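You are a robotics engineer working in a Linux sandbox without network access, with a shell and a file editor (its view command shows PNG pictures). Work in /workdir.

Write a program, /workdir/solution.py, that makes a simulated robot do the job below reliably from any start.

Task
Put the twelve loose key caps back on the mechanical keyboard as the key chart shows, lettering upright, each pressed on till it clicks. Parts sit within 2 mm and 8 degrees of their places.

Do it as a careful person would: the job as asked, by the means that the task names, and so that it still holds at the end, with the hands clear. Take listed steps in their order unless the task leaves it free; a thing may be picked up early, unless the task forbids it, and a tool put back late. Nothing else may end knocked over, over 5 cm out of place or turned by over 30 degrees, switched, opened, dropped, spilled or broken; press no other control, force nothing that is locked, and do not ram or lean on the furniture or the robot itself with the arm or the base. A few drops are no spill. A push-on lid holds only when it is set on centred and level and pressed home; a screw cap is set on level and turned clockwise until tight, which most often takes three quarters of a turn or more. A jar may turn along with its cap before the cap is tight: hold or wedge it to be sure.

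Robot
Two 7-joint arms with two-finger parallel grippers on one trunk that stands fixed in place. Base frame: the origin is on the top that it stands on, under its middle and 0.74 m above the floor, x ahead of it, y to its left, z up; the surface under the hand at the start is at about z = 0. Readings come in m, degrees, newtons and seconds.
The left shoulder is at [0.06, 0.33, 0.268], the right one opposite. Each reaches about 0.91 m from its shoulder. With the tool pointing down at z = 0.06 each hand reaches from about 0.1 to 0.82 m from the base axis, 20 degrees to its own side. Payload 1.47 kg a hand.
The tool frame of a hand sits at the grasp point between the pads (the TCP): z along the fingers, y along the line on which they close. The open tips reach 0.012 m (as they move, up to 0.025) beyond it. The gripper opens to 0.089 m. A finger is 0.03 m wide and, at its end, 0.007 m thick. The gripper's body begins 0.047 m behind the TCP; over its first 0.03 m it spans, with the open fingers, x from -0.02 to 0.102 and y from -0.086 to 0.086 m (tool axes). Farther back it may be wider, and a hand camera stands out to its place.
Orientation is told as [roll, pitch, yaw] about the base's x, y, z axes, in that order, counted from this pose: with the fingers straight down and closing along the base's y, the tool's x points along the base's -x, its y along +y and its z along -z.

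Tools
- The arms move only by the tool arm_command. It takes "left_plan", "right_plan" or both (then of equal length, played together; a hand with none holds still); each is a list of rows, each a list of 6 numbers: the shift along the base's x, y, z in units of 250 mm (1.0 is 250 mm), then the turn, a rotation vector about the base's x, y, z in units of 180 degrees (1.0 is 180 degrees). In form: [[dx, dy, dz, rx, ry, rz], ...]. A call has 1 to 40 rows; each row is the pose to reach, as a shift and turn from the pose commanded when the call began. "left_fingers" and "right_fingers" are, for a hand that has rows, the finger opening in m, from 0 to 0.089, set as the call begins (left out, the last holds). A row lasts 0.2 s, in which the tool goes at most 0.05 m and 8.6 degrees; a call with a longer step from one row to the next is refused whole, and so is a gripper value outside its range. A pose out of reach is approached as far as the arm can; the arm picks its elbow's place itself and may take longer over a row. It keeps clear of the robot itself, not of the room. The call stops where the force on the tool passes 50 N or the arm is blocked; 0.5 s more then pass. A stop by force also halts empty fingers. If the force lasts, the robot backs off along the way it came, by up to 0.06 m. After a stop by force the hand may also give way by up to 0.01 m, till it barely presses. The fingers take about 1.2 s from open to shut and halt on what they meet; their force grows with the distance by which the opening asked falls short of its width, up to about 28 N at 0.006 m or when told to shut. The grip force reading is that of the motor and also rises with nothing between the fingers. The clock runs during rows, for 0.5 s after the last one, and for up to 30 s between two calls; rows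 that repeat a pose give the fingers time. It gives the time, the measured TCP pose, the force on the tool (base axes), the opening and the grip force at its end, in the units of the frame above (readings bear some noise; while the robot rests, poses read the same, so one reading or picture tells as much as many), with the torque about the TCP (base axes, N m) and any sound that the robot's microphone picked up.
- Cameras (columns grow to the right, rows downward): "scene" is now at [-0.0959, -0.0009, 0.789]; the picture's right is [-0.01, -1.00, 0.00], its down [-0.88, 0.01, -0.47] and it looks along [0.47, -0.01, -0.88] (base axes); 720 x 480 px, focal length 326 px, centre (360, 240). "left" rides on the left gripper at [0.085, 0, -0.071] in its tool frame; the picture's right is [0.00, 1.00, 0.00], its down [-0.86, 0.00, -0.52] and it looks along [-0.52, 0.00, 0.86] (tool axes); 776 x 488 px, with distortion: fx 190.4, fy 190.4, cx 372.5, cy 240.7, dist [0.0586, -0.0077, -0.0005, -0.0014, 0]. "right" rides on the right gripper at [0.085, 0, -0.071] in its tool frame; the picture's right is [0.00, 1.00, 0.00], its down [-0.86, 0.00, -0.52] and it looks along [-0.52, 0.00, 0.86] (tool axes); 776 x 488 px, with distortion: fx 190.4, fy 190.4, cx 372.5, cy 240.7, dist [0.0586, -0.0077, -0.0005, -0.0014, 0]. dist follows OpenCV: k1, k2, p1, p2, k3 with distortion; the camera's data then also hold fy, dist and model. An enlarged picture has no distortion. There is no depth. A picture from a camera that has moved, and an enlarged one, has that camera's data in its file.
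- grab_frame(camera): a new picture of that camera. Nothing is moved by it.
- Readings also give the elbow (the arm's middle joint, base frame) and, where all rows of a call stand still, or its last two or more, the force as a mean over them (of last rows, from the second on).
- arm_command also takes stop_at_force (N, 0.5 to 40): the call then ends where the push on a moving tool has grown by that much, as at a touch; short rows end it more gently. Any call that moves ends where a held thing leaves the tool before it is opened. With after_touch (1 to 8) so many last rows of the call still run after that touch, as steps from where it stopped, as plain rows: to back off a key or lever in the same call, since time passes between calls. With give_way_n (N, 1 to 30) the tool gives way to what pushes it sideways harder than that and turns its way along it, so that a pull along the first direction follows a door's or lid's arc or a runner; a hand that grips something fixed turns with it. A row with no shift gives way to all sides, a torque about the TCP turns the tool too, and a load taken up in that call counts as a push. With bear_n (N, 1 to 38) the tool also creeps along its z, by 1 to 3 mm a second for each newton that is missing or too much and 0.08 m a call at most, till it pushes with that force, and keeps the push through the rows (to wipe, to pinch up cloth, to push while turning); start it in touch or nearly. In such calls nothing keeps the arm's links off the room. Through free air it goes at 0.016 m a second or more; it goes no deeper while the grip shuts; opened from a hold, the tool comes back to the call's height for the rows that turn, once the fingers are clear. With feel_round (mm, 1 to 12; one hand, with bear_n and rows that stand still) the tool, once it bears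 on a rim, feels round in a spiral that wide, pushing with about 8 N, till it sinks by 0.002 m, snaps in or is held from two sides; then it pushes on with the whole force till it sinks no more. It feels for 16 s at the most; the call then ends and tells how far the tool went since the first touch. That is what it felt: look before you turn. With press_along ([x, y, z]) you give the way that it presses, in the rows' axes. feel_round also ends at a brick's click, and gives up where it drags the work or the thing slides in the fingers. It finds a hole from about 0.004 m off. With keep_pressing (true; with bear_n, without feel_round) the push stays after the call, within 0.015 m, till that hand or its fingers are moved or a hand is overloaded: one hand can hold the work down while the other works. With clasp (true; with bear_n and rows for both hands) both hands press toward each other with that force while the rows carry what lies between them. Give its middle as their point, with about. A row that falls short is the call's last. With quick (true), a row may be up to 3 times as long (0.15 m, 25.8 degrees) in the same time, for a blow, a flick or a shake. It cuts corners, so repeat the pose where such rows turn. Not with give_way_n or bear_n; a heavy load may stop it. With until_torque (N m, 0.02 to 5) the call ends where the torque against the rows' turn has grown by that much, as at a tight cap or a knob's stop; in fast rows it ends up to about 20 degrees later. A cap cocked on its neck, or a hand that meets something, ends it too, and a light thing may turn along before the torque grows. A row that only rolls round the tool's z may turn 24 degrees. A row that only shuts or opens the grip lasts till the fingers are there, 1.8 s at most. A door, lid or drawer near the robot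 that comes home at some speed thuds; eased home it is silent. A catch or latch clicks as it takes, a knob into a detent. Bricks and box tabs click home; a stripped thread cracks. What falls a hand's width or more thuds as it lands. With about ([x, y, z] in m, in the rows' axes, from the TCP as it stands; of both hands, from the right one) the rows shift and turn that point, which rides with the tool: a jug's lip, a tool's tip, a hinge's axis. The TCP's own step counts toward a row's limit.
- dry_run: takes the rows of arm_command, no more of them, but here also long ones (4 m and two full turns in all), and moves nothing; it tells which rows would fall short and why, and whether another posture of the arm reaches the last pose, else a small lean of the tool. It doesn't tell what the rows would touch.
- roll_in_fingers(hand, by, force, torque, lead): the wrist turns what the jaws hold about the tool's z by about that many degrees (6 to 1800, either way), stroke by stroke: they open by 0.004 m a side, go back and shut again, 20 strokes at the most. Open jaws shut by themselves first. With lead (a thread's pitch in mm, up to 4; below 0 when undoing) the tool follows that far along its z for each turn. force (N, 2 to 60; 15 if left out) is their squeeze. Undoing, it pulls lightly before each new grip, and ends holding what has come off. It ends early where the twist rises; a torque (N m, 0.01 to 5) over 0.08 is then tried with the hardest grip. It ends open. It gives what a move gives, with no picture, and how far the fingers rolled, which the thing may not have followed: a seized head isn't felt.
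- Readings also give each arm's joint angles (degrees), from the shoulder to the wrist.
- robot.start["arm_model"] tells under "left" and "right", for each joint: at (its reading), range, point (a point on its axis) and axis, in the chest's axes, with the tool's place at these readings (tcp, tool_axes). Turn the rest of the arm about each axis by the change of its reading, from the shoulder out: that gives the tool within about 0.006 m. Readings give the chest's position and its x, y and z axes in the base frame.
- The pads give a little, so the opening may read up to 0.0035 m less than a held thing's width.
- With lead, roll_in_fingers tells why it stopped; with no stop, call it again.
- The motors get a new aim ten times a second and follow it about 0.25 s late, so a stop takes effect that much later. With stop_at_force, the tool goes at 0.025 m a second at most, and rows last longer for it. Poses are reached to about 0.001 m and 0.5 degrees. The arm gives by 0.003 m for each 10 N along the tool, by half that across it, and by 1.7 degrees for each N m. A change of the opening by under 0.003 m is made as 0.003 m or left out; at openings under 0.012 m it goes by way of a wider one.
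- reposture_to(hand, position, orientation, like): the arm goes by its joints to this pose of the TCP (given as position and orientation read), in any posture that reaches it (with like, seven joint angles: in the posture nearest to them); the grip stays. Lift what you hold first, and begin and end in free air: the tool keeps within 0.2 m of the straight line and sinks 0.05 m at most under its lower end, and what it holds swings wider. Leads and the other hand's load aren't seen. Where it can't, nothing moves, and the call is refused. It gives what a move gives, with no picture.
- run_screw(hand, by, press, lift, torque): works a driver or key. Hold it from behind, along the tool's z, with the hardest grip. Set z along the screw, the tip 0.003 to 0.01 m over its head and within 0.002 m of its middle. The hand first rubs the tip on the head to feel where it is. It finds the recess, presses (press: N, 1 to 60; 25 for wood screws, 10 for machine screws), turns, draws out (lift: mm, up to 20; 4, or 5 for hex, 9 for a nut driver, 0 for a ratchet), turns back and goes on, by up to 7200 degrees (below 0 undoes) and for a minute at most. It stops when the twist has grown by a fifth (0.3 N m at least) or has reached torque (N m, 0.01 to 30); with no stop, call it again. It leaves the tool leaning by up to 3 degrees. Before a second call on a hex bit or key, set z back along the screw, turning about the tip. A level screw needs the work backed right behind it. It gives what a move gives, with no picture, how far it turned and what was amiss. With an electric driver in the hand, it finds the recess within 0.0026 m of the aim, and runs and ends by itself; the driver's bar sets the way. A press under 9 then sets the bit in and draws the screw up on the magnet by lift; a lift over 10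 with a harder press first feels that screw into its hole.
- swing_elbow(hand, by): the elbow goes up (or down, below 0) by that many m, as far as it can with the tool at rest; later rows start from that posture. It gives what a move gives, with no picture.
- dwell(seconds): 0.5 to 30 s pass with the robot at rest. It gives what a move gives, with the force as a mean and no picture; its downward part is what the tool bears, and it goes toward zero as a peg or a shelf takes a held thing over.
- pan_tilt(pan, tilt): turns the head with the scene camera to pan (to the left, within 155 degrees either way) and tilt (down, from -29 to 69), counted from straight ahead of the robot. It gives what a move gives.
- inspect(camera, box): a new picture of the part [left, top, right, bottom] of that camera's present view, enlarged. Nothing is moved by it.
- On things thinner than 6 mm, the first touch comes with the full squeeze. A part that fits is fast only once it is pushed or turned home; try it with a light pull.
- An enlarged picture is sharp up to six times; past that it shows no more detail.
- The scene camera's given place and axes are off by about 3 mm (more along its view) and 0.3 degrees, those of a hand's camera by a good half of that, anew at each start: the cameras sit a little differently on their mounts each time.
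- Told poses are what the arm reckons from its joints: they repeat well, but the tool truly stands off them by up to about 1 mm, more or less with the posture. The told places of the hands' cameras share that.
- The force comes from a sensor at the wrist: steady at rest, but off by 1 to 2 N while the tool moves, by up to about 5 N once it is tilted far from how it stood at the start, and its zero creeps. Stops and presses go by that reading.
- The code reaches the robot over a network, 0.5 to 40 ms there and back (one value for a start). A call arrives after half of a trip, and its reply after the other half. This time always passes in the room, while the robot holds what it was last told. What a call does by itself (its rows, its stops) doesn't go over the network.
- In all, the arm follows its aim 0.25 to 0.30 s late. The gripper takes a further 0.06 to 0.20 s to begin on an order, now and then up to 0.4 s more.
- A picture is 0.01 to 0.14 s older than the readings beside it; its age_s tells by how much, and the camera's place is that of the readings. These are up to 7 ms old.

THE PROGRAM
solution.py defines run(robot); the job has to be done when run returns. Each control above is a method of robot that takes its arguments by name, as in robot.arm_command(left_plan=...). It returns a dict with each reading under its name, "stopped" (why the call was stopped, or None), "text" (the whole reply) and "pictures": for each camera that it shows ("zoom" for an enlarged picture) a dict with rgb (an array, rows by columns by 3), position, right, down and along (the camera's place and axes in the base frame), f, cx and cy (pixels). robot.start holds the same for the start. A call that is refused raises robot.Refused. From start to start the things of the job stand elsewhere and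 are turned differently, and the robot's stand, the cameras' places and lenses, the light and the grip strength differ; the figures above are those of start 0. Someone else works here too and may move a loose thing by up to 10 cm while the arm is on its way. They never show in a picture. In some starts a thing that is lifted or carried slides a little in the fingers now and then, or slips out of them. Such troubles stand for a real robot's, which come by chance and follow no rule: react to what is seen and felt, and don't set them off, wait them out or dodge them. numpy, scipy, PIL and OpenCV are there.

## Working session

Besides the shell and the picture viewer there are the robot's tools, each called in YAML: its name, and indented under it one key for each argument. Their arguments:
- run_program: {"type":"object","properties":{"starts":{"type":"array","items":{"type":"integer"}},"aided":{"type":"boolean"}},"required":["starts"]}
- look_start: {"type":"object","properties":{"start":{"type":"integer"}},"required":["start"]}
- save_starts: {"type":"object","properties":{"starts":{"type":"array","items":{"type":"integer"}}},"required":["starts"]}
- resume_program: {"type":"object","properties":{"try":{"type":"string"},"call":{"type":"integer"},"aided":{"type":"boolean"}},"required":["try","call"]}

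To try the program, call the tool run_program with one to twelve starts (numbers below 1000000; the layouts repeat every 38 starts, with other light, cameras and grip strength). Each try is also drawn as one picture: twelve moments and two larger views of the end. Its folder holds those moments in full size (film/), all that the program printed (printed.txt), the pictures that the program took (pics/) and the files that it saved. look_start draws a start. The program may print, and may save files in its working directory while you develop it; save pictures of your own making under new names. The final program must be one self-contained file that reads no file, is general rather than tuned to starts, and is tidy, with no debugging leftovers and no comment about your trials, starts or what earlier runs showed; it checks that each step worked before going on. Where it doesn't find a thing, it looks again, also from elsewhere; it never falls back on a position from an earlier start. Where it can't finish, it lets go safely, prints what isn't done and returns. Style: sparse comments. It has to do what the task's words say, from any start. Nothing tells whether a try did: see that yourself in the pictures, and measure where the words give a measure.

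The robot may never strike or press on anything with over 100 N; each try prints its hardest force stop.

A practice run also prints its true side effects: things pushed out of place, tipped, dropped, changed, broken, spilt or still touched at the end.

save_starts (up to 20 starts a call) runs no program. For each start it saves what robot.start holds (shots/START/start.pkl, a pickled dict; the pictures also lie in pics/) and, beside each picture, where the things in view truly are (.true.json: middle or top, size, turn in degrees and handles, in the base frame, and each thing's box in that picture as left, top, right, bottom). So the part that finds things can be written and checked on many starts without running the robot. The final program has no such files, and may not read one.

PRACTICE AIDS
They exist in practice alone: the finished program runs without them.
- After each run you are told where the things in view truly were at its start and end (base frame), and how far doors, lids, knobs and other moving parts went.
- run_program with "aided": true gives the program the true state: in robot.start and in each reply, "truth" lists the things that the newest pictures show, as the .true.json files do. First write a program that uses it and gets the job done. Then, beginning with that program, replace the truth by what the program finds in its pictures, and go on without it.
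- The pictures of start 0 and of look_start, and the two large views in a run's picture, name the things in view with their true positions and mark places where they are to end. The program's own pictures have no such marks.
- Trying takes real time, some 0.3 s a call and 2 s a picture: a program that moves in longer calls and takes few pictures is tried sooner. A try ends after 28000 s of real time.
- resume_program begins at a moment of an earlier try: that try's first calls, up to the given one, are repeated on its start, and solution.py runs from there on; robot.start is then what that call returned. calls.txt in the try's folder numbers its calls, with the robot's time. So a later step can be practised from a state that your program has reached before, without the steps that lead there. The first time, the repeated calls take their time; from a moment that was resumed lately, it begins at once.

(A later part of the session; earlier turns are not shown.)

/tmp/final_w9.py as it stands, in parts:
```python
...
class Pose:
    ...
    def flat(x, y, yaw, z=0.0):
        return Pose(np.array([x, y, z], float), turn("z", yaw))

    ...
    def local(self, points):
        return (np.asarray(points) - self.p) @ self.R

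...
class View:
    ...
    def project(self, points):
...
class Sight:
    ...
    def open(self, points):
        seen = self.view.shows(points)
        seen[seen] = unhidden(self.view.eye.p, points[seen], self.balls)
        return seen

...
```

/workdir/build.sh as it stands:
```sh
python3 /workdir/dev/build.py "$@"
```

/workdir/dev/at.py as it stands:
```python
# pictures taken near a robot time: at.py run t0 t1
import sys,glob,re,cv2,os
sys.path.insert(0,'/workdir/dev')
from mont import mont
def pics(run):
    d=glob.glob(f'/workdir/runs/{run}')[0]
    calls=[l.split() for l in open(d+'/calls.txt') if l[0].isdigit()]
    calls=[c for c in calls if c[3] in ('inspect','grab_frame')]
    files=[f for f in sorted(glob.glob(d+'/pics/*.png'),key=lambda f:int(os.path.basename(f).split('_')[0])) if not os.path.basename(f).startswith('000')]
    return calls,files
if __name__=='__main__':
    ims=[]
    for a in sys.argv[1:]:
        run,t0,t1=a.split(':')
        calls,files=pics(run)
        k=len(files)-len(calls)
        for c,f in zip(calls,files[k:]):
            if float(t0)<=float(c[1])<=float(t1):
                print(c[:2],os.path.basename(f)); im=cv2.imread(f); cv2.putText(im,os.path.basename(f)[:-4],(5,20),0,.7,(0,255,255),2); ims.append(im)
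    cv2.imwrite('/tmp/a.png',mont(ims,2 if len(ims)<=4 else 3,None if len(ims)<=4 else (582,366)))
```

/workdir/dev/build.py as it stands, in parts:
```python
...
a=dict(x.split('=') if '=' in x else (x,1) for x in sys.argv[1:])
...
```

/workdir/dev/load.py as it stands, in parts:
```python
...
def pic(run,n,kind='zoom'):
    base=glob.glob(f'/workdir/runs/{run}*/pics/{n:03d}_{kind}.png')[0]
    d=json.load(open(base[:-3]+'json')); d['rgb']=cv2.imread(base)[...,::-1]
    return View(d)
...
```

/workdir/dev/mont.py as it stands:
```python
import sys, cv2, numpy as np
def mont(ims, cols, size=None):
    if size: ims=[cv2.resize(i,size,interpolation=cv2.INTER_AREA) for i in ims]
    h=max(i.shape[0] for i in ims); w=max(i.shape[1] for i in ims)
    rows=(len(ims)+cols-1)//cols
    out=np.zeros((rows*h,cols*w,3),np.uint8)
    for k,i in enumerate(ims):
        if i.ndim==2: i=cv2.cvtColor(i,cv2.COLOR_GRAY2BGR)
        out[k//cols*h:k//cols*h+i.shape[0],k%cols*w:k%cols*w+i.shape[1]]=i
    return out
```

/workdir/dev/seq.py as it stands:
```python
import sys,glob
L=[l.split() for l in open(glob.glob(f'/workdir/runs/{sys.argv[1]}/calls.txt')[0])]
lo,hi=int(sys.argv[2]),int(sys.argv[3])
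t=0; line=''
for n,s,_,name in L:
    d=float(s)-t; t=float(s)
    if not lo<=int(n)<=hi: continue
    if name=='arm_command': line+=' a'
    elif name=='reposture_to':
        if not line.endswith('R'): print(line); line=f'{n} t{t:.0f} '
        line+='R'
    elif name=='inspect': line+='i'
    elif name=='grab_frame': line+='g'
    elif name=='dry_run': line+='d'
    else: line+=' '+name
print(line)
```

View /tmp/a.png

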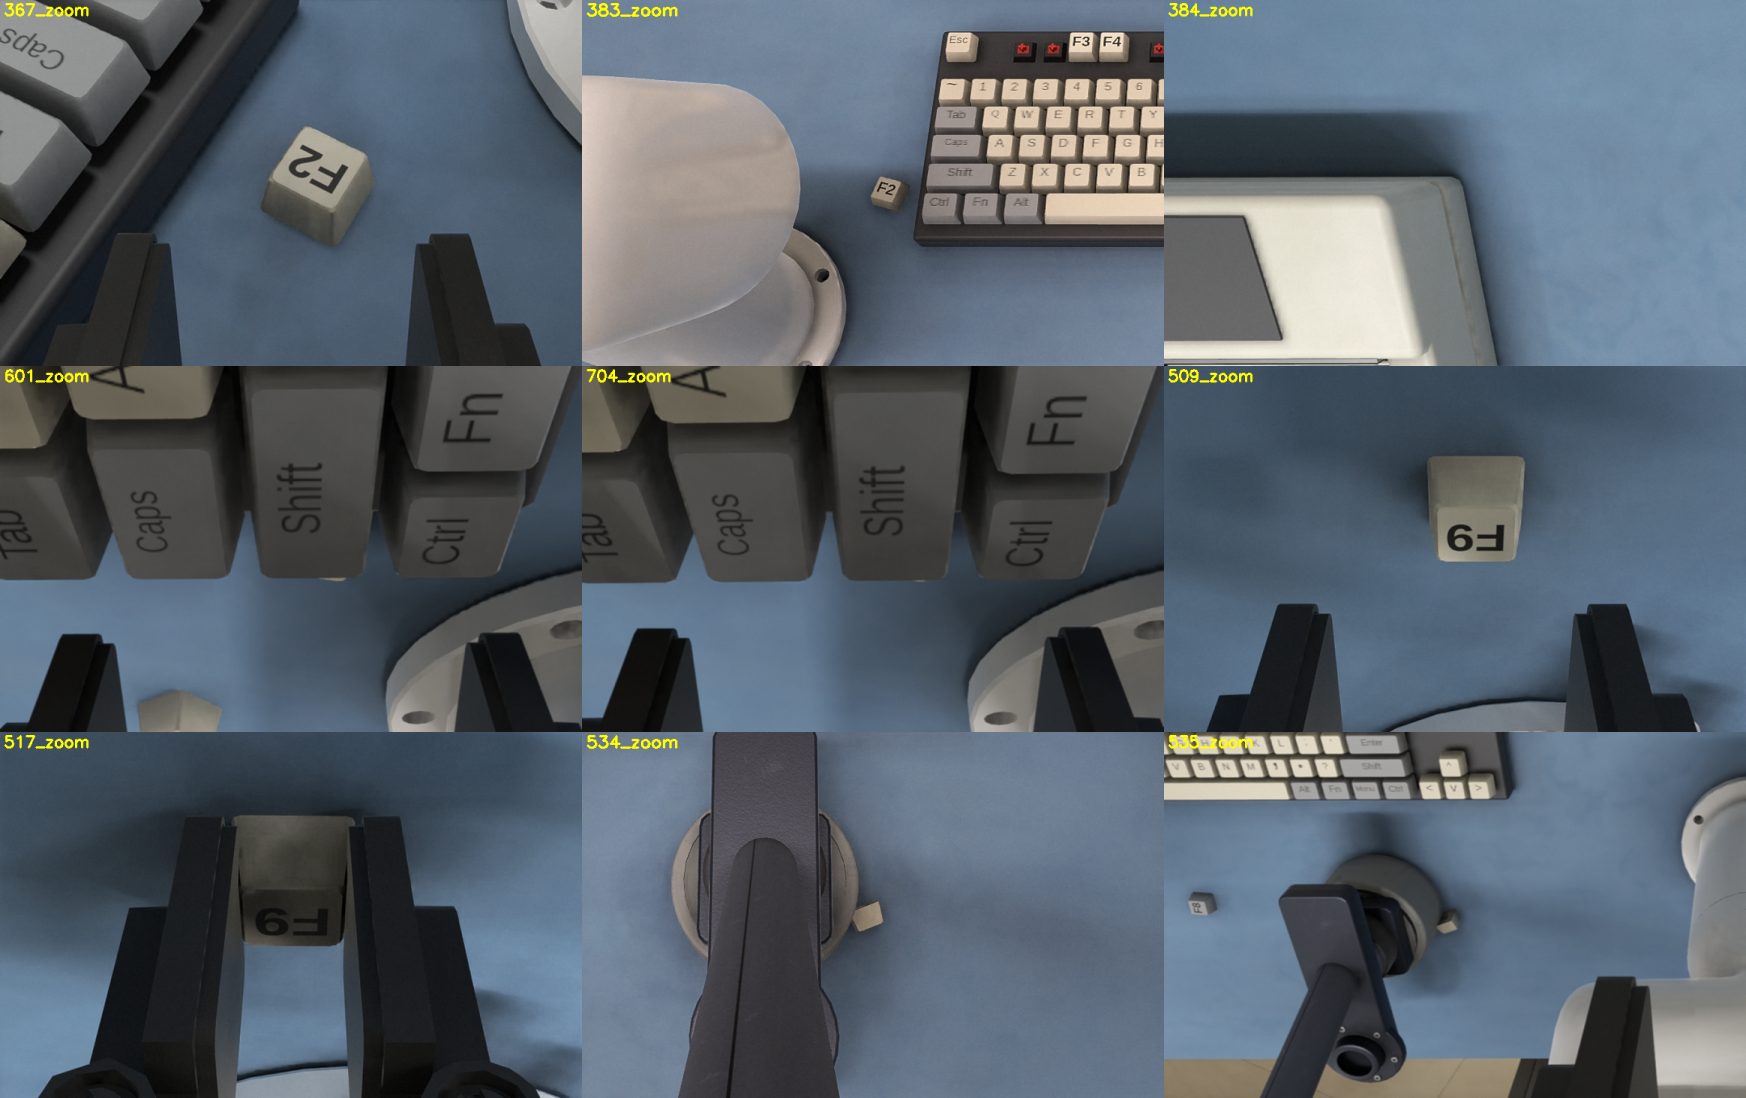

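```bash
cd /workdir && python3 dev/seq.py 058_start190 1840 1990 | cut -c1-150; sed -n 885,896p runs/058_start202/calls.txt; sed -n 1900,1912p runs/058_start202/calls.txt; cat > solution.py <<'E'
def run(robot):
    print(robot.start["text"])
    robot.grab_frame(camera="scene")
    robot.grab_frame(camera="left")
    robot.grab_frame(camera="right")
E
```

```text
1840 t2124 Rdigi
1845 t2133 RRRRRRRdig
1855 t2153 RRdgi
1860 t2159 RRRdig
1866 t2167 RRRRRdgii a
1876 t2177 RRRRdigi
1884 t2187 RRRRRRRdi a
1894 t2207 Rdi a a a a a a a a a
1906 t2222 RRRRgggiiiiii a
1920 t2235 RRRRRdig
1928 t2245 RRRR a a
1934 t2253 RRRRgggiiiii
1946 t2264 Rdgiiiii a
1955 t2270 RRdigii a
1963 t2276 RRRRRRRRRdig a
1976 t2295 RRRRRRRRRRRRdig
885 952.2 s dry_run
886 952.2 s grab_frame
887 952.3 s inspect
888 954.8 s arm_command
889 956.1 s reposture_to
890 957.1 s reposture_to
891 958.2 s arm_command
892 959.3 s arm_command
893 960.9 s reposture_to
894 964.8 s reposture_to
895 965.9 s arm_command
896 965.9 s grab_frame
1900 2063.5 s inspect
1901 2067.3 s arm_command
1902 2068.8 s reposture_to
1903 2071.0 s reposture_to
1904 2073.2 s reposture_to
1905 2078.3 s reposture_to
1906 2079.5 s reposture_to
1907 2080.6 s arm_command
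1908 2082.3 s arm_command
1909 2084.5 s reposture_to
1910 2086.2 s reposture_to
1911 2088.1 s reposture_to
1912 2090.1 s reposture_to
```

resume_program:
  try: "058_start202"
  call: 890

```text
start 202: the program ran to its end; ended at 952 s after 3 calls; force stops 1, the hardest at 152 N; side effects: key chart is still touched; picture: runs/059_start202/film.png
truly, at the start (base frame, m): key cap middle [0.355, 0.291, 0.006], turned 114.0 degrees; key cap middle [0.309, 0.185, 0.006], turned -86.0 degrees; key cap middle [0.22, -0.471, 0.006], turned 170.0 degrees; key cap middle [0.17, -0.303, 0.006], turned -2.0 degrees; key cap middle [0.105, -0.255, 0.006], turned 58.0 degrees; key cap middle [0.43, 0.188, 0.006], turned 123.0 degrees; key cap middle [0.231, -0.302, 0.006], turned -135.0 degrees; key cap middle [0.113, -0.092, 0.006], turned -161.0 degrees; key cap middle [-0.032, 0.274, 0.006], turned -86.0 degrees; key cap middle [0.288, 0.235, 0.006], turned -146.0 degrees; key cap middle [0.313, -0.364, 0.006], turned -25.0 degrees; key cap middle [0.281, -0.308, 0.006], turned 147.0 degrees; key chart middle [0.475, -0.125, 0.089], turned -96.0 degrees; mechanical keyboard middle [0.23, -0.05, 0.018], turned -90.0 degrees
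truly, at the end (base frame, m): key cap middle [0.281, 0.076, 0.03], turned -90.0 degrees; key cap middle [0.281, 0.057, 0.03], turned -90.0 degrees; key cap middle [0.328, 0.137, 0.006], turned 167.0 degrees; key cap middle [0.281, 0.019, 0.03], turned -90.0 degrees; key cap middle [0.281, -0.009, 0.03], turned -90.0 degrees; key cap middle [0.281, -0.028, 0.03], turned -90.0 degrees; key cap middle [0.281, -0.047, 0.03], turned -90.0 degrees; key cap middle [0.282, -0.066, 0.03], turned -90.0 degrees; key cap middle [0.068, 0.252, 0.008], turned -98.0 degrees; key cap middle [0.282, -0.114, 0.03], turned -90.0 degrees; key cap middle [0.282, -0.133, 0.03], turned -89.0 degrees; key cap middle [0.282, -0.152, 0.03], turned -90.0 degrees; key chart middle [0.475, -0.124, 0.089], turned -96.0 degrees; mechanical keyboard middle [0.226, -0.05, 0.018], turned -90.0 degrees
t: 952.0
left_position: [0.5577, 0.1089, 0.1315]
left_orientation: [0.0, -1.8, -1.4]
left_force: [-0.8, 0.5, 1.8]
left_ft_torque: [-0.11, 0.0, 0.0]
left_width: 0.0336
left_grasp_force: 0.1
left_joint angles: [20.5, 19.0, 4.0, 109.5, -2.6, 50.0, -155.5]
left_elbow: [0.194, 0.2759, 0.5282]
right_position: [0.3212, -0.3304, 0.5741]
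right_orientation: [0.1, -0.1, -179.9]
right_force: [-0.4, 0.4, 0.1]
right_ft_torque: [-0.1, -0.1, -0.03]
right_width: 0.034
right_grasp_force: 0.1
right_joint angles: [-1.2, -20.0, 0.7, 75.0, 0.2, 125.1, -0.5]
right_elbow: [0.0091, -0.328, 0.5608]
chest position: [-0.0002, -0.0002, 0.268]
chest axes: [[1.0, 0.0, 0.0], [0.0, 1.0, 0.0], [0.0, 0.0, 1.0]]
head pan, tilt: [0.0, 61.9]
stops so far: 1, the hardest at 152 N
stopped (left hand): the force on the tool passed its limit at 152 N (the readings are from after the stop); the commanded pose is now the measured one
```

```bash
cd /workdir && sh build.sh final && md5sum solution.py && ls runs/059_start202 runs/059_start202/pics | head -30 && python3 - <<'E'
import cv2,sys,glob
sys.path.insert(0,'dev')
from mont import mont
fs=sorted(glob.glob('runs/059_start202/pics/*.png'))[-3:]
ims=[cv2.imread(f) for f in fs]; print(fs)
cv2.imwrite('/tmp/a.png',mont(ims,2,(776,488)))
E
```

```text
1892 lines
05b0aa06d0ac07f8d17ee9ca64716419  solution.py
runs/059_start202:
calls.txt
film
film.png
pics
printed.txt
solution.py

runs/059_start202/pics:
950_scene.json
950_scene.png
951_left.json
951_left.png
952_right.json
952_right.png
['runs/059_start202/pics/950_scene.png', 'runs/059_start202/pics/951_left.png', 'runs/059_start202/pics/952_right.png']
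```

View /tmp/a.png

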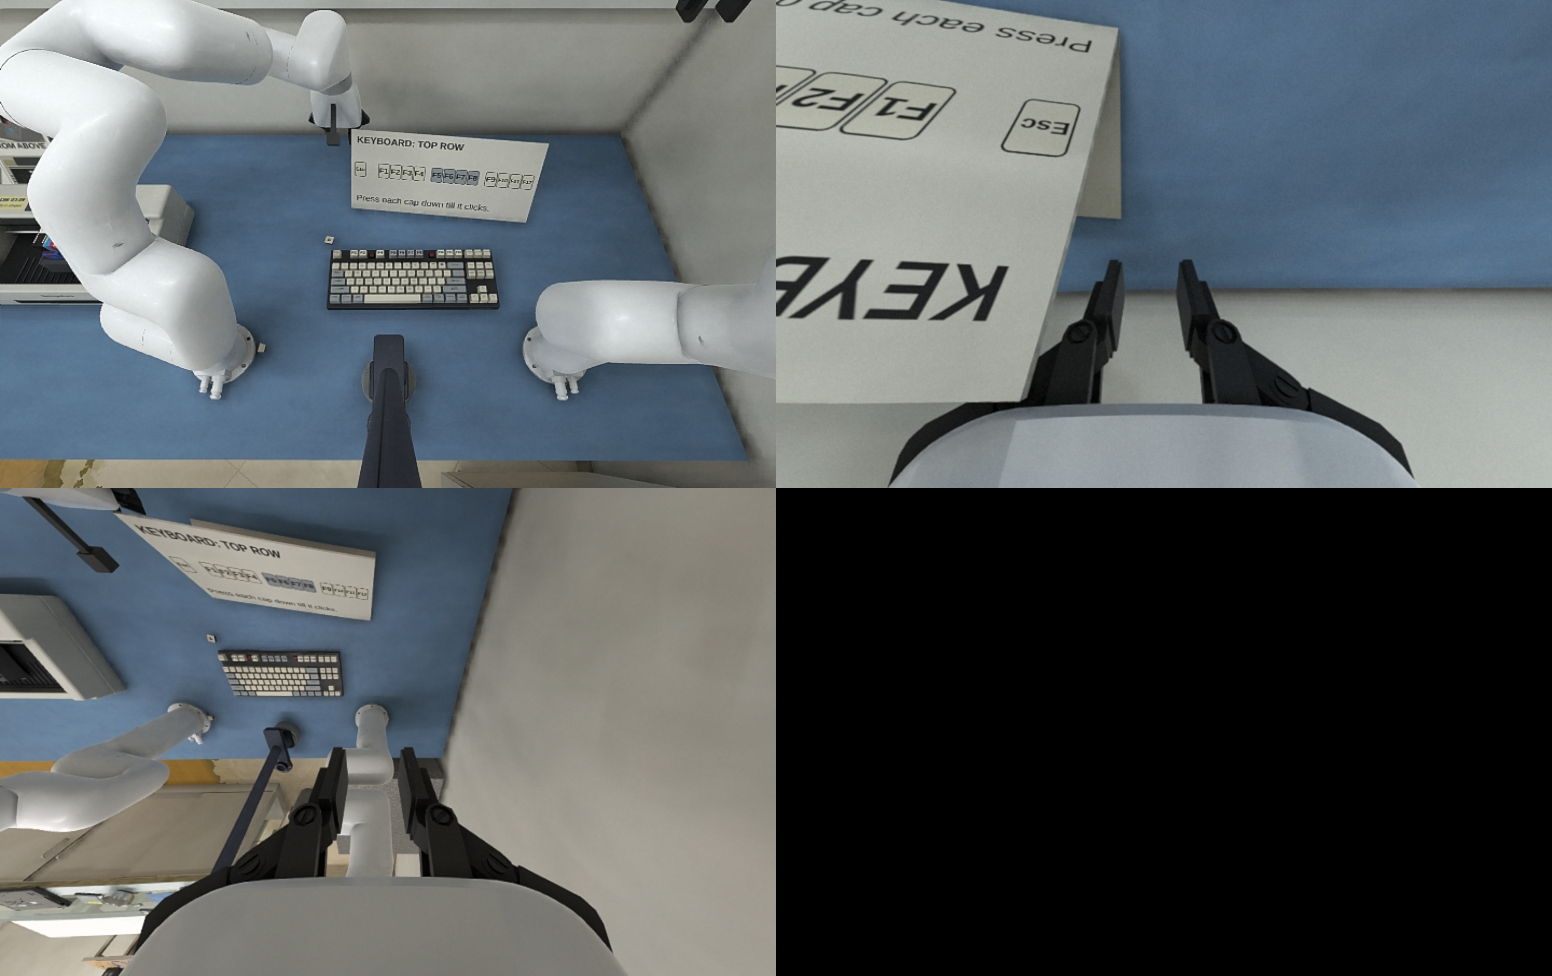

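```bash
cd /workdir && cat dev/load.py; ls shots | head -50; python3 - <<'E'
import json,glob
for f in glob.glob('shots/12/*.true.json')+glob.glob('shots/12/pics/*.true.json'):
    for t in json.load(open(f)) if isinstance(json.load(open(f)),list) else json.load(open(f)).get('things',[]):
        if 'chart' in str(t): print(f,t)
E
```

```text
import pickle,glob,json,sys,os,zlib
sys.path.insert(0,'/workdir/dev')
exec(''.join(open(p).read() for p in sorted(glob.glob('/workdir/src/p?_*.py'))))
_h=open('/workdir/dev/harness.py').read()
exec(_h[_h.index('def freeze'):_h.index('KEEP_RGB = [')])
import time
from mont import mont
np.set_printoptions(precision=4,suppress=True,linewidth=200)
def note(*a): pass
def views(run):
    out=[]
    for e in pickle.load(open(glob.glob(f'/workdir/runs/{run}*/log.pkl')[0],'rb')):
        v=View.__new__(View); v.rgb=e['rgb']; v.eye=Pose(*e['eye']); v.focal=e['focal']; v.centre=e['centre']; v.lens=e['lens']; v.size=np.array(v.rgb.shape[1::-1])
        v.tag=e['tag']; v.hand=e['hand']; v.tool=e['tool'] and Pose(*e['tool']); v.width=e['width']; out.append(v)
    return out
def save(name,im): cv2.imwrite(name,im[...,::-1] if im.ndim==3 else im)
def pic(run,n,kind='zoom'):
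    base=glob.glob(f'/workdir/runs/{run}*/pics/{n:03d}_{kind}.png')[0]
    d=json.load(open(base[:-3]+'json')); d['rgb']=cv2.imread(base)[...,::-1]
    return View(d)
def records(run,name):
    f=open(glob.glob(f'/workdir/runs/{run}/{name}.pkl')[0],'rb'); out=[]
    try:
        while True: out.append(thaw(pickle.loads(zlib.decompress(pickle.load(f))),{}))
    except EOFError: return out
_files={}
def fill(run,v):
    import at
    if run not in _files:
        calls,files=at.pics(run); _files[run]=dict(zip([int(c[0]) for c in calls][::-1],files[::-1]))
    v.file=_files[run][v.call]; v.rgb=np.ascontiguousarray(cv2.imread(v.file)[...,::-1]); return v
0
1
10
11
12
13
14
15
16
17
18
19
2
20
21
22
23
24
25
26
27
28
29
3
30
31
32
33
34
35
36
37
4
5
6
7
8
9
shots/12/pics/000_scene.true.json {'name': 'key chart', 'centre': [0.475, -0.125, 0.089], 'size': [0.42, 0.143, 0.179], 'yaw': -96.0, 'tilt': 0, 'foot_top_z': [0.0, 0.179], 'box': [289, 64, 480, 151]}
shots/12/pics/000_right.true.json {'name': 'key chart', 'centre': [0.475, -0.125, 0.089], 'size': [0.42, 0.143, 0.179], 'yaw': -96.0, 'tilt': 0, 'foot_top_z': [0.0, 0.179], 'box': [314, 32, 784, 212]}
shots/12/pics/000_left.true.json {'name': 'key chart', 'centre': [0.475, -0.125, 0.089], 'size': [0.42, 0.143, 0.179], 'yaw': -96.0, 'tilt': 0, 'foot_top_z': [0.0, 0.179], 'box': [9, 174, 358, 314]}
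```

```bash
cd /workdir && python3 - <<'E'
import cv2,sys,glob
sys.path.insert(0,'dev')
from mont import mont
a=cv2.imread('runs/058_start202/pics/1813_scene.png')[90:250,340:560]
b=cv2.imread('runs/058_start202/pics/1814_left.png')[20:180,470:776]
c=cv2.imread('runs/058_start202/pics/1815_right.png')[30:180,190:430]
ims=[cv2.resize(x,None,fx=4,fy=4,interpolation=cv2.INTER_CUBIC) for x in (a,b,c)]
import numpy as np
H=np.zeros((1280,2200,3),np.uint8)
H[:640,:880]=ims[0]; H[:640,900:900+1224]=ims[1]; H[660:1260,:960]=ims[2]
cv2.imwrite('/tmp/a.png',H)
E
```

```text
(no output)
```

View /tmp/a.png

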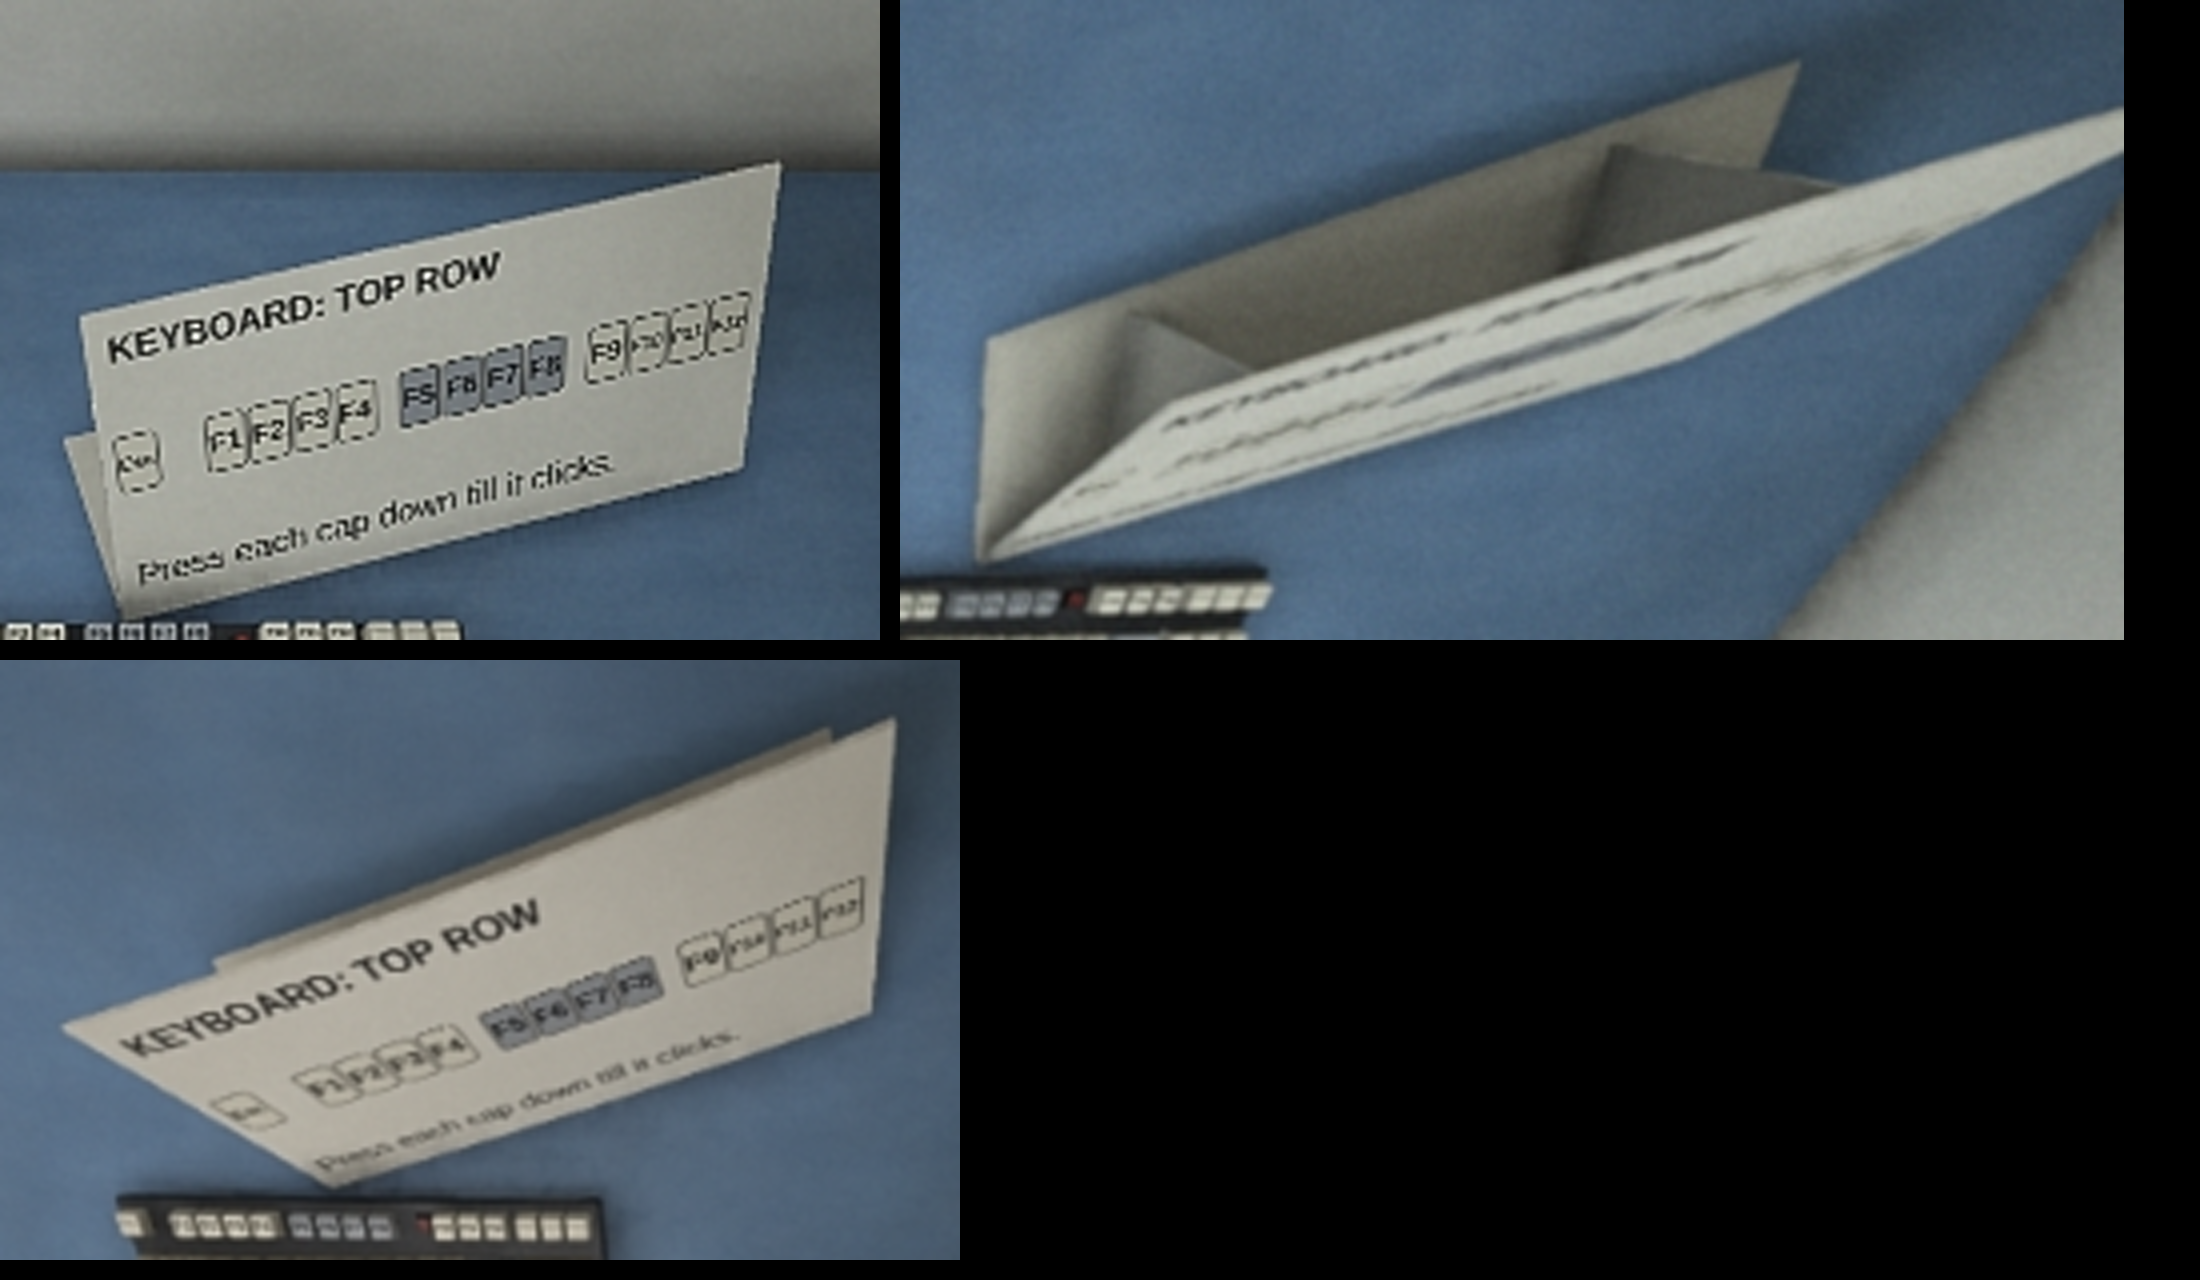

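```bash
cd /workdir && python3 - <<'E'
exec(open('dev/load.py').read())
S,L,R=pic('058_start202',1813,'scene'),pic('058_start202',1814,'left'),pic('058_start202',1815,'right')
def px(v,x,y):
    o={id(S):(340,90,0,0),id(L):(470,20,900,0),id(R):(190,30,0,660)}[id(v)]
    return np.array([o[0]+(x-o[2]+.5)/4-.5,o[1]+(y-o[3]+.5)/4-.5])
def tri(*obs):
    f=lambda p: np.concatenate([v.project(p)-px(v,x,y) for v,x,y in obs])
    r=least_squares(f,[.45,-.1,.1]); return r.x,np.abs(r.fun).max()
P={}
P['top L']=tri((S,80,317),(L,1170,398),(R,62,1027))
P['top R']=tri((S,780,161),(R,895,718))
P['front L']=tri((S,123,616),(L,981,559),(R,333,1187))
P['front R']=tri((S,744,467),(L,1688,358),(R,872,1012))
P['back L']=tri((S,65,439),(L,988,338),(R,213,962))
P['back R']=tri((L,1801,61),(R,830,729))
o=(P['front L'][0]+P['front R'][0])/2; d=P['front R'][0]-P['front L'][0]
F=Pose.flat(o[0],o[1],np.degrees(np.arctan2(d[1],d[0])))
for k,(p,e) in P.items(): print(k,p,round(e,1),F.local(p))
print(F.yaw)
E
grep -h -o '"name": "key chart".\{0,120\}' shots/*/pics/000_scene.true.json | head -3; python3 - <<'E'
import json,glob
s=set()
for f in sorted(glob.glob('/workdir/shots/*/pics/000_scene.true.json')):
    d=json.load(open(f)); d=d if isinstance(d,list) else d['things']
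    for t in d:
        if t['name']=='key chart': s.add(tuple(t['size']))
print(s)
E
```

```text
top L [ 0.4038 -0.0004  0.1811] 1.9 [-0.2092  0.1007  0.1811]
top R [ 0.5131 -0.4014  0.1836] 0.4 [0.2065 0.1002 0.1836]
front L [ 0.307  -0.0281  0.0129] 1.0 [-0.208   0.      0.0129]
front R [ 0.4168 -0.4293  0.0158] 1.1 [ 0.208  -0.      0.0158]
back L [0.4411 0.0101 0.0085] 1.0 [-0.2094  0.1394  0.0085]
back R [ 0.5523 -0.3896  0.013 ] 1.4 [0.2054 0.1412 0.013 ]
-74.6957074104626
"name": "key chart", "centre": [0.432, 0.037, 0.089], "size": [0.42, 0.143, 0.179], "yaw": -95.0, "tilt": 0, "foot_top_z": [0.0, 0.179], "b
"name": "key chart", "centre": [0.43, -0.108, 0.089], "size": [0.42, 0.143, 0.179], "yaw": -85.0, "tilt": 0, "foot_top_z": [0.0, 0.179], "b
"name": "key chart", "centre": [0.498, 0.11, 0.089], "size": [0.42, 0.143, 0.179], "yaw": -98.0, "tilt": 0, "foot_top_z": [0.0, 0.179], "bo
{(0.42, 0.143, 0.179)}
```

```bash
cd /workdir && python3 - <<'E'
import json,glob,sys
sys.path.insert(0,'dev')
from at import pics
for run,t0,t1 in (('058_start190',2180,2262),('058_start202',2005,2090)):
    calls,files=pics(run)
    k=len(files)-len(calls)
    for c,f in zip(calls,files[k:]):
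        if t0<=float(c[1])<=t1:
            j=json.load(open(f[:-4]+'.json')); print(c[:2],f.split('/')[-1],j['position'],j['along'])
E
sed -n 1918,1938p runs/058_start190/calls.txt
```

```text
['1881', '2182.6'] 1950_zoom.png [0.2017, 0.3438, 0.1414] [0.0007, -0.5223, -0.8528]
['1882', '2182.8'] 1951_right.png [0.2025, 0.3434, 0.1419] [0.0021, -0.5171, -0.8559]
['1883', '2182.8'] 1952_zoom.png [0.2024, 0.3433, 0.1419] [0.002, -0.5172, -0.8559]
['1892', '2203.7'] 1962_zoom.png [0.3403, 0.2779, 0.162] [0.3178, -0.228, -0.9203]
['1896', '2207.1'] 1966_zoom.png [0.3407, 0.2755, 0.1623] [0.3177, -0.2282, -0.9204]
['1910', '2227.0'] 1980_scene.png [-0.0957, 0.0, 0.7893] [0.4702, 0.0003, -0.8826]
['1911', '2227.0'] 1981_left.png [0.406, 0.3307, 0.6456] [-0.5166, -0.0022, -0.8562]
['1912', '2227.0'] 1982_right.png [0.4075, -0.3299, 0.6449] [-0.5172, -0.0009, -0.8558]
['1913', '2229.3'] 1983_zoom.png [-0.0957, 0.0, 0.7893] [0.4702, 0.0003, -0.8826]
['1914', '2229.5'] 1984_zoom.png [0.4062, 0.3307, 0.6454] [-0.5171, -0.0029, -0.8559]
['1915', '2229.8'] 1985_zoom.png [0.4075, -0.3299, 0.6449] [-0.5174, -0.0009, -0.8557]
['1916', '2230.0'] 1986_zoom.png [-0.0957, 0.0, 0.7893] [0.4702, 0.0003, -0.8826]
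['1917', '2230.0'] 1987_zoom.png [0.4062, 0.3307, 0.6454] [-0.5171, -0.0029, -0.8559]
['1918', '2230.1'] 1988_zoom.png [0.4075, -0.3299, 0.6449] [-0.5173, -0.0009, -0.8557]
['1926', '2241.1'] 1996_zoom.png [0.2733, 0.3141, 0.0754] [0.7424, -0.5214, -0.4206]
['1927', '2241.3'] 1997_right.png [0.2733, 0.3142, 0.0755] [0.7424, -0.5214, -0.4207]
['1938', '2257.6'] 2011_scene.png [-0.0957, 0.0, 0.7893] [0.4702, 0.0002, -0.8826]
['1939', '2257.6'] 2012_left.png [0.4059, 0.3298, 0.6455] [-0.517, -0.0025, -0.856]
['1940', '2257.6'] 2013_right.png [0.4069, -0.3324, 0.6461] [-0.5161, 0.0022, -0.8565]
['1941', '2259.7'] 2014_zoom.png [-0.0957, 0.0, 0.7893] [0.4702, 0.0003, -0.8826]
['1942', '2259.9'] 2015_zoom.png [0.4074, -0.331, 0.6459] [-0.516, -0.0023, -0.8565]
['1943', '2260.1'] 2016_zoom.png [-0.0957, 0.0, 0.7893] [0.4702, 0.0003, -0.8826]
['1944', '2260.2'] 2017_zoom.png [0.4058, 0.3301, 0.6455] [-0.5169, -0.0028, -0.8561]
['1945', '2260.2'] 2018_zoom.png [0.4074, -0.331, 0.6459] [-0.516, -0.0023, -0.8565]
['1847', '2012.3'] 1915_zoom.png [0.0755, 0.1105, 0.0759] [-0.0818, 0.9037, -0.4202]
['1848', '2012.6'] 1916_right.png [0.076, 0.1114, 0.0753] [-0.0796, 0.9042, -0.4195]
['1849', '2012.7'] 1917_zoom.png [0.076, 0.1114, 0.0754] [-0.0795, 0.9043, -0.4193]
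['1850', '2012.8'] 1918_zoom.png [0.076, 0.1115, 0.0754] [-0.0794, 0.9044, -0.4192]
['1855', '2018.2'] 1923_zoom.png [0.1968, -0.0158, 0.1353] [0.7544, 0.0052, -0.6565]
['1865', '2034.2'] 1933_scene.png [-0.0957, -0.0, 0.7894] [0.4703, -0.0001, -0.8825]
['1866', '2034.2'] 1934_left.png [0.4071, 0.3302, 0.6444] [-0.521, -0.0005, -0.8535]
['1867', '2034.3'] 1935_right.png [0.4036, -0.329, 0.6455] [-0.5171, -0.0007, -0.856]
['1868', '2036.5'] 1936_zoom.png [-0.0956, -0.0, 0.7894] [0.4703, 0.0, -0.8825]
['1869', '2036.5'] 1937_zoom.png [0.4071, 0.3303, 0.6445] [-0.5209, -0.0008, -0.8536]
['1870', '2036.6'] 1938_zoom.png [0.404, -0.3287, 0.6449] [-0.5196, -0.0017, -0.8543]
['1873', '2040.7'] 1941_right.png [0.3679, 0.1158, 0.3309] [-0.0036, -0.5172, -0.8559]
['1876', '2044.5'] 1944_right.png [0.2083, 0.1151, 0.3311] [0.002, -0.5173, -0.8558]
['1877', '2044.6'] 1945_zoom.png [0.2084, 0.1152, 0.3311] [0.002, -0.5173, -0.8558]
['1878', '2044.8'] 1946_zoom.png [0.2083, 0.1152, 0.3311] [0.002, -0.5172, -0.8558]
['1881', '2049.0'] 1949_right.png [0.3677, -0.0452, 0.3313] [-0.0006, -0.5171, -0.856]
['1882', '2049.1'] 1950_zoom.png [0.3677, -0.0452, 0.3313] [-0.0006, -0.5171, -0.856]
['1886', '2052.6'] 1954_zoom.png [0.3962, 0.127, 0.1427] [0.257, -0.449, -0.8558]
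['1887', '2052.8'] 1955_right.png [0.3962, 0.1269, 0.1426] [0.2568, -0.4492, -0.8558]
['1888', '2052.9'] 1956_zoom.png [0.3961, 0.127, 0.1425] [0.2567, -0.4492, -0.8558]
['1889', '2053.1'] 1957_zoom.png [0.3961, 0.127, 0.1424] [0.2567, -0.4493, -0.8557]
['1897', '2063.0'] 1965_zoom.png [0.2757, -0.2931, 0.1416] [-0.5153, 0.0073, -0.8569]
['1898', '2063.2'] 1966_left.png [0.2758, -0.2933, 0.1409] [-0.5158, 0.0067, -0.8567]
['1899', '2063.3'] 1967_zoom.png [0.2759, -0.2932, 0.1409] [-0.5158, 0.0065, -0.8567]
['1900', '2063.5'] 1968_zoom.png [0.2762, -0.2931, 0.1411] [-0.516, 0.0056, -0.8566]
1918 2230.1 s inspect
1919 2233.7 s arm_command
1920 2234.9 s reposture_to
1921 2236.6 s reposture_to
1922 2238.2 s reposture_to
1923 2239.3 s reposture_to
1924 2241.1 s reposture_to
1925 2241.1 s dry_run
1926 2241.1 s inspect
1927 2241.3 s grab_frame
1928 2244.8 s reposture_to
1929 2246.6 s reposture_to
1930 2247.5 s reposture_to
1931 2248.3 s reposture_to
1932 2249.5 s arm_command
1933 2251.2 s arm_command
1934 2252.9 s reposture_to
1935 2254.6 s reposture_to
1936 2256.0 s reposture_to
1937 2257.6 s reposture_to
1938 2257.6 s grab_frame
```

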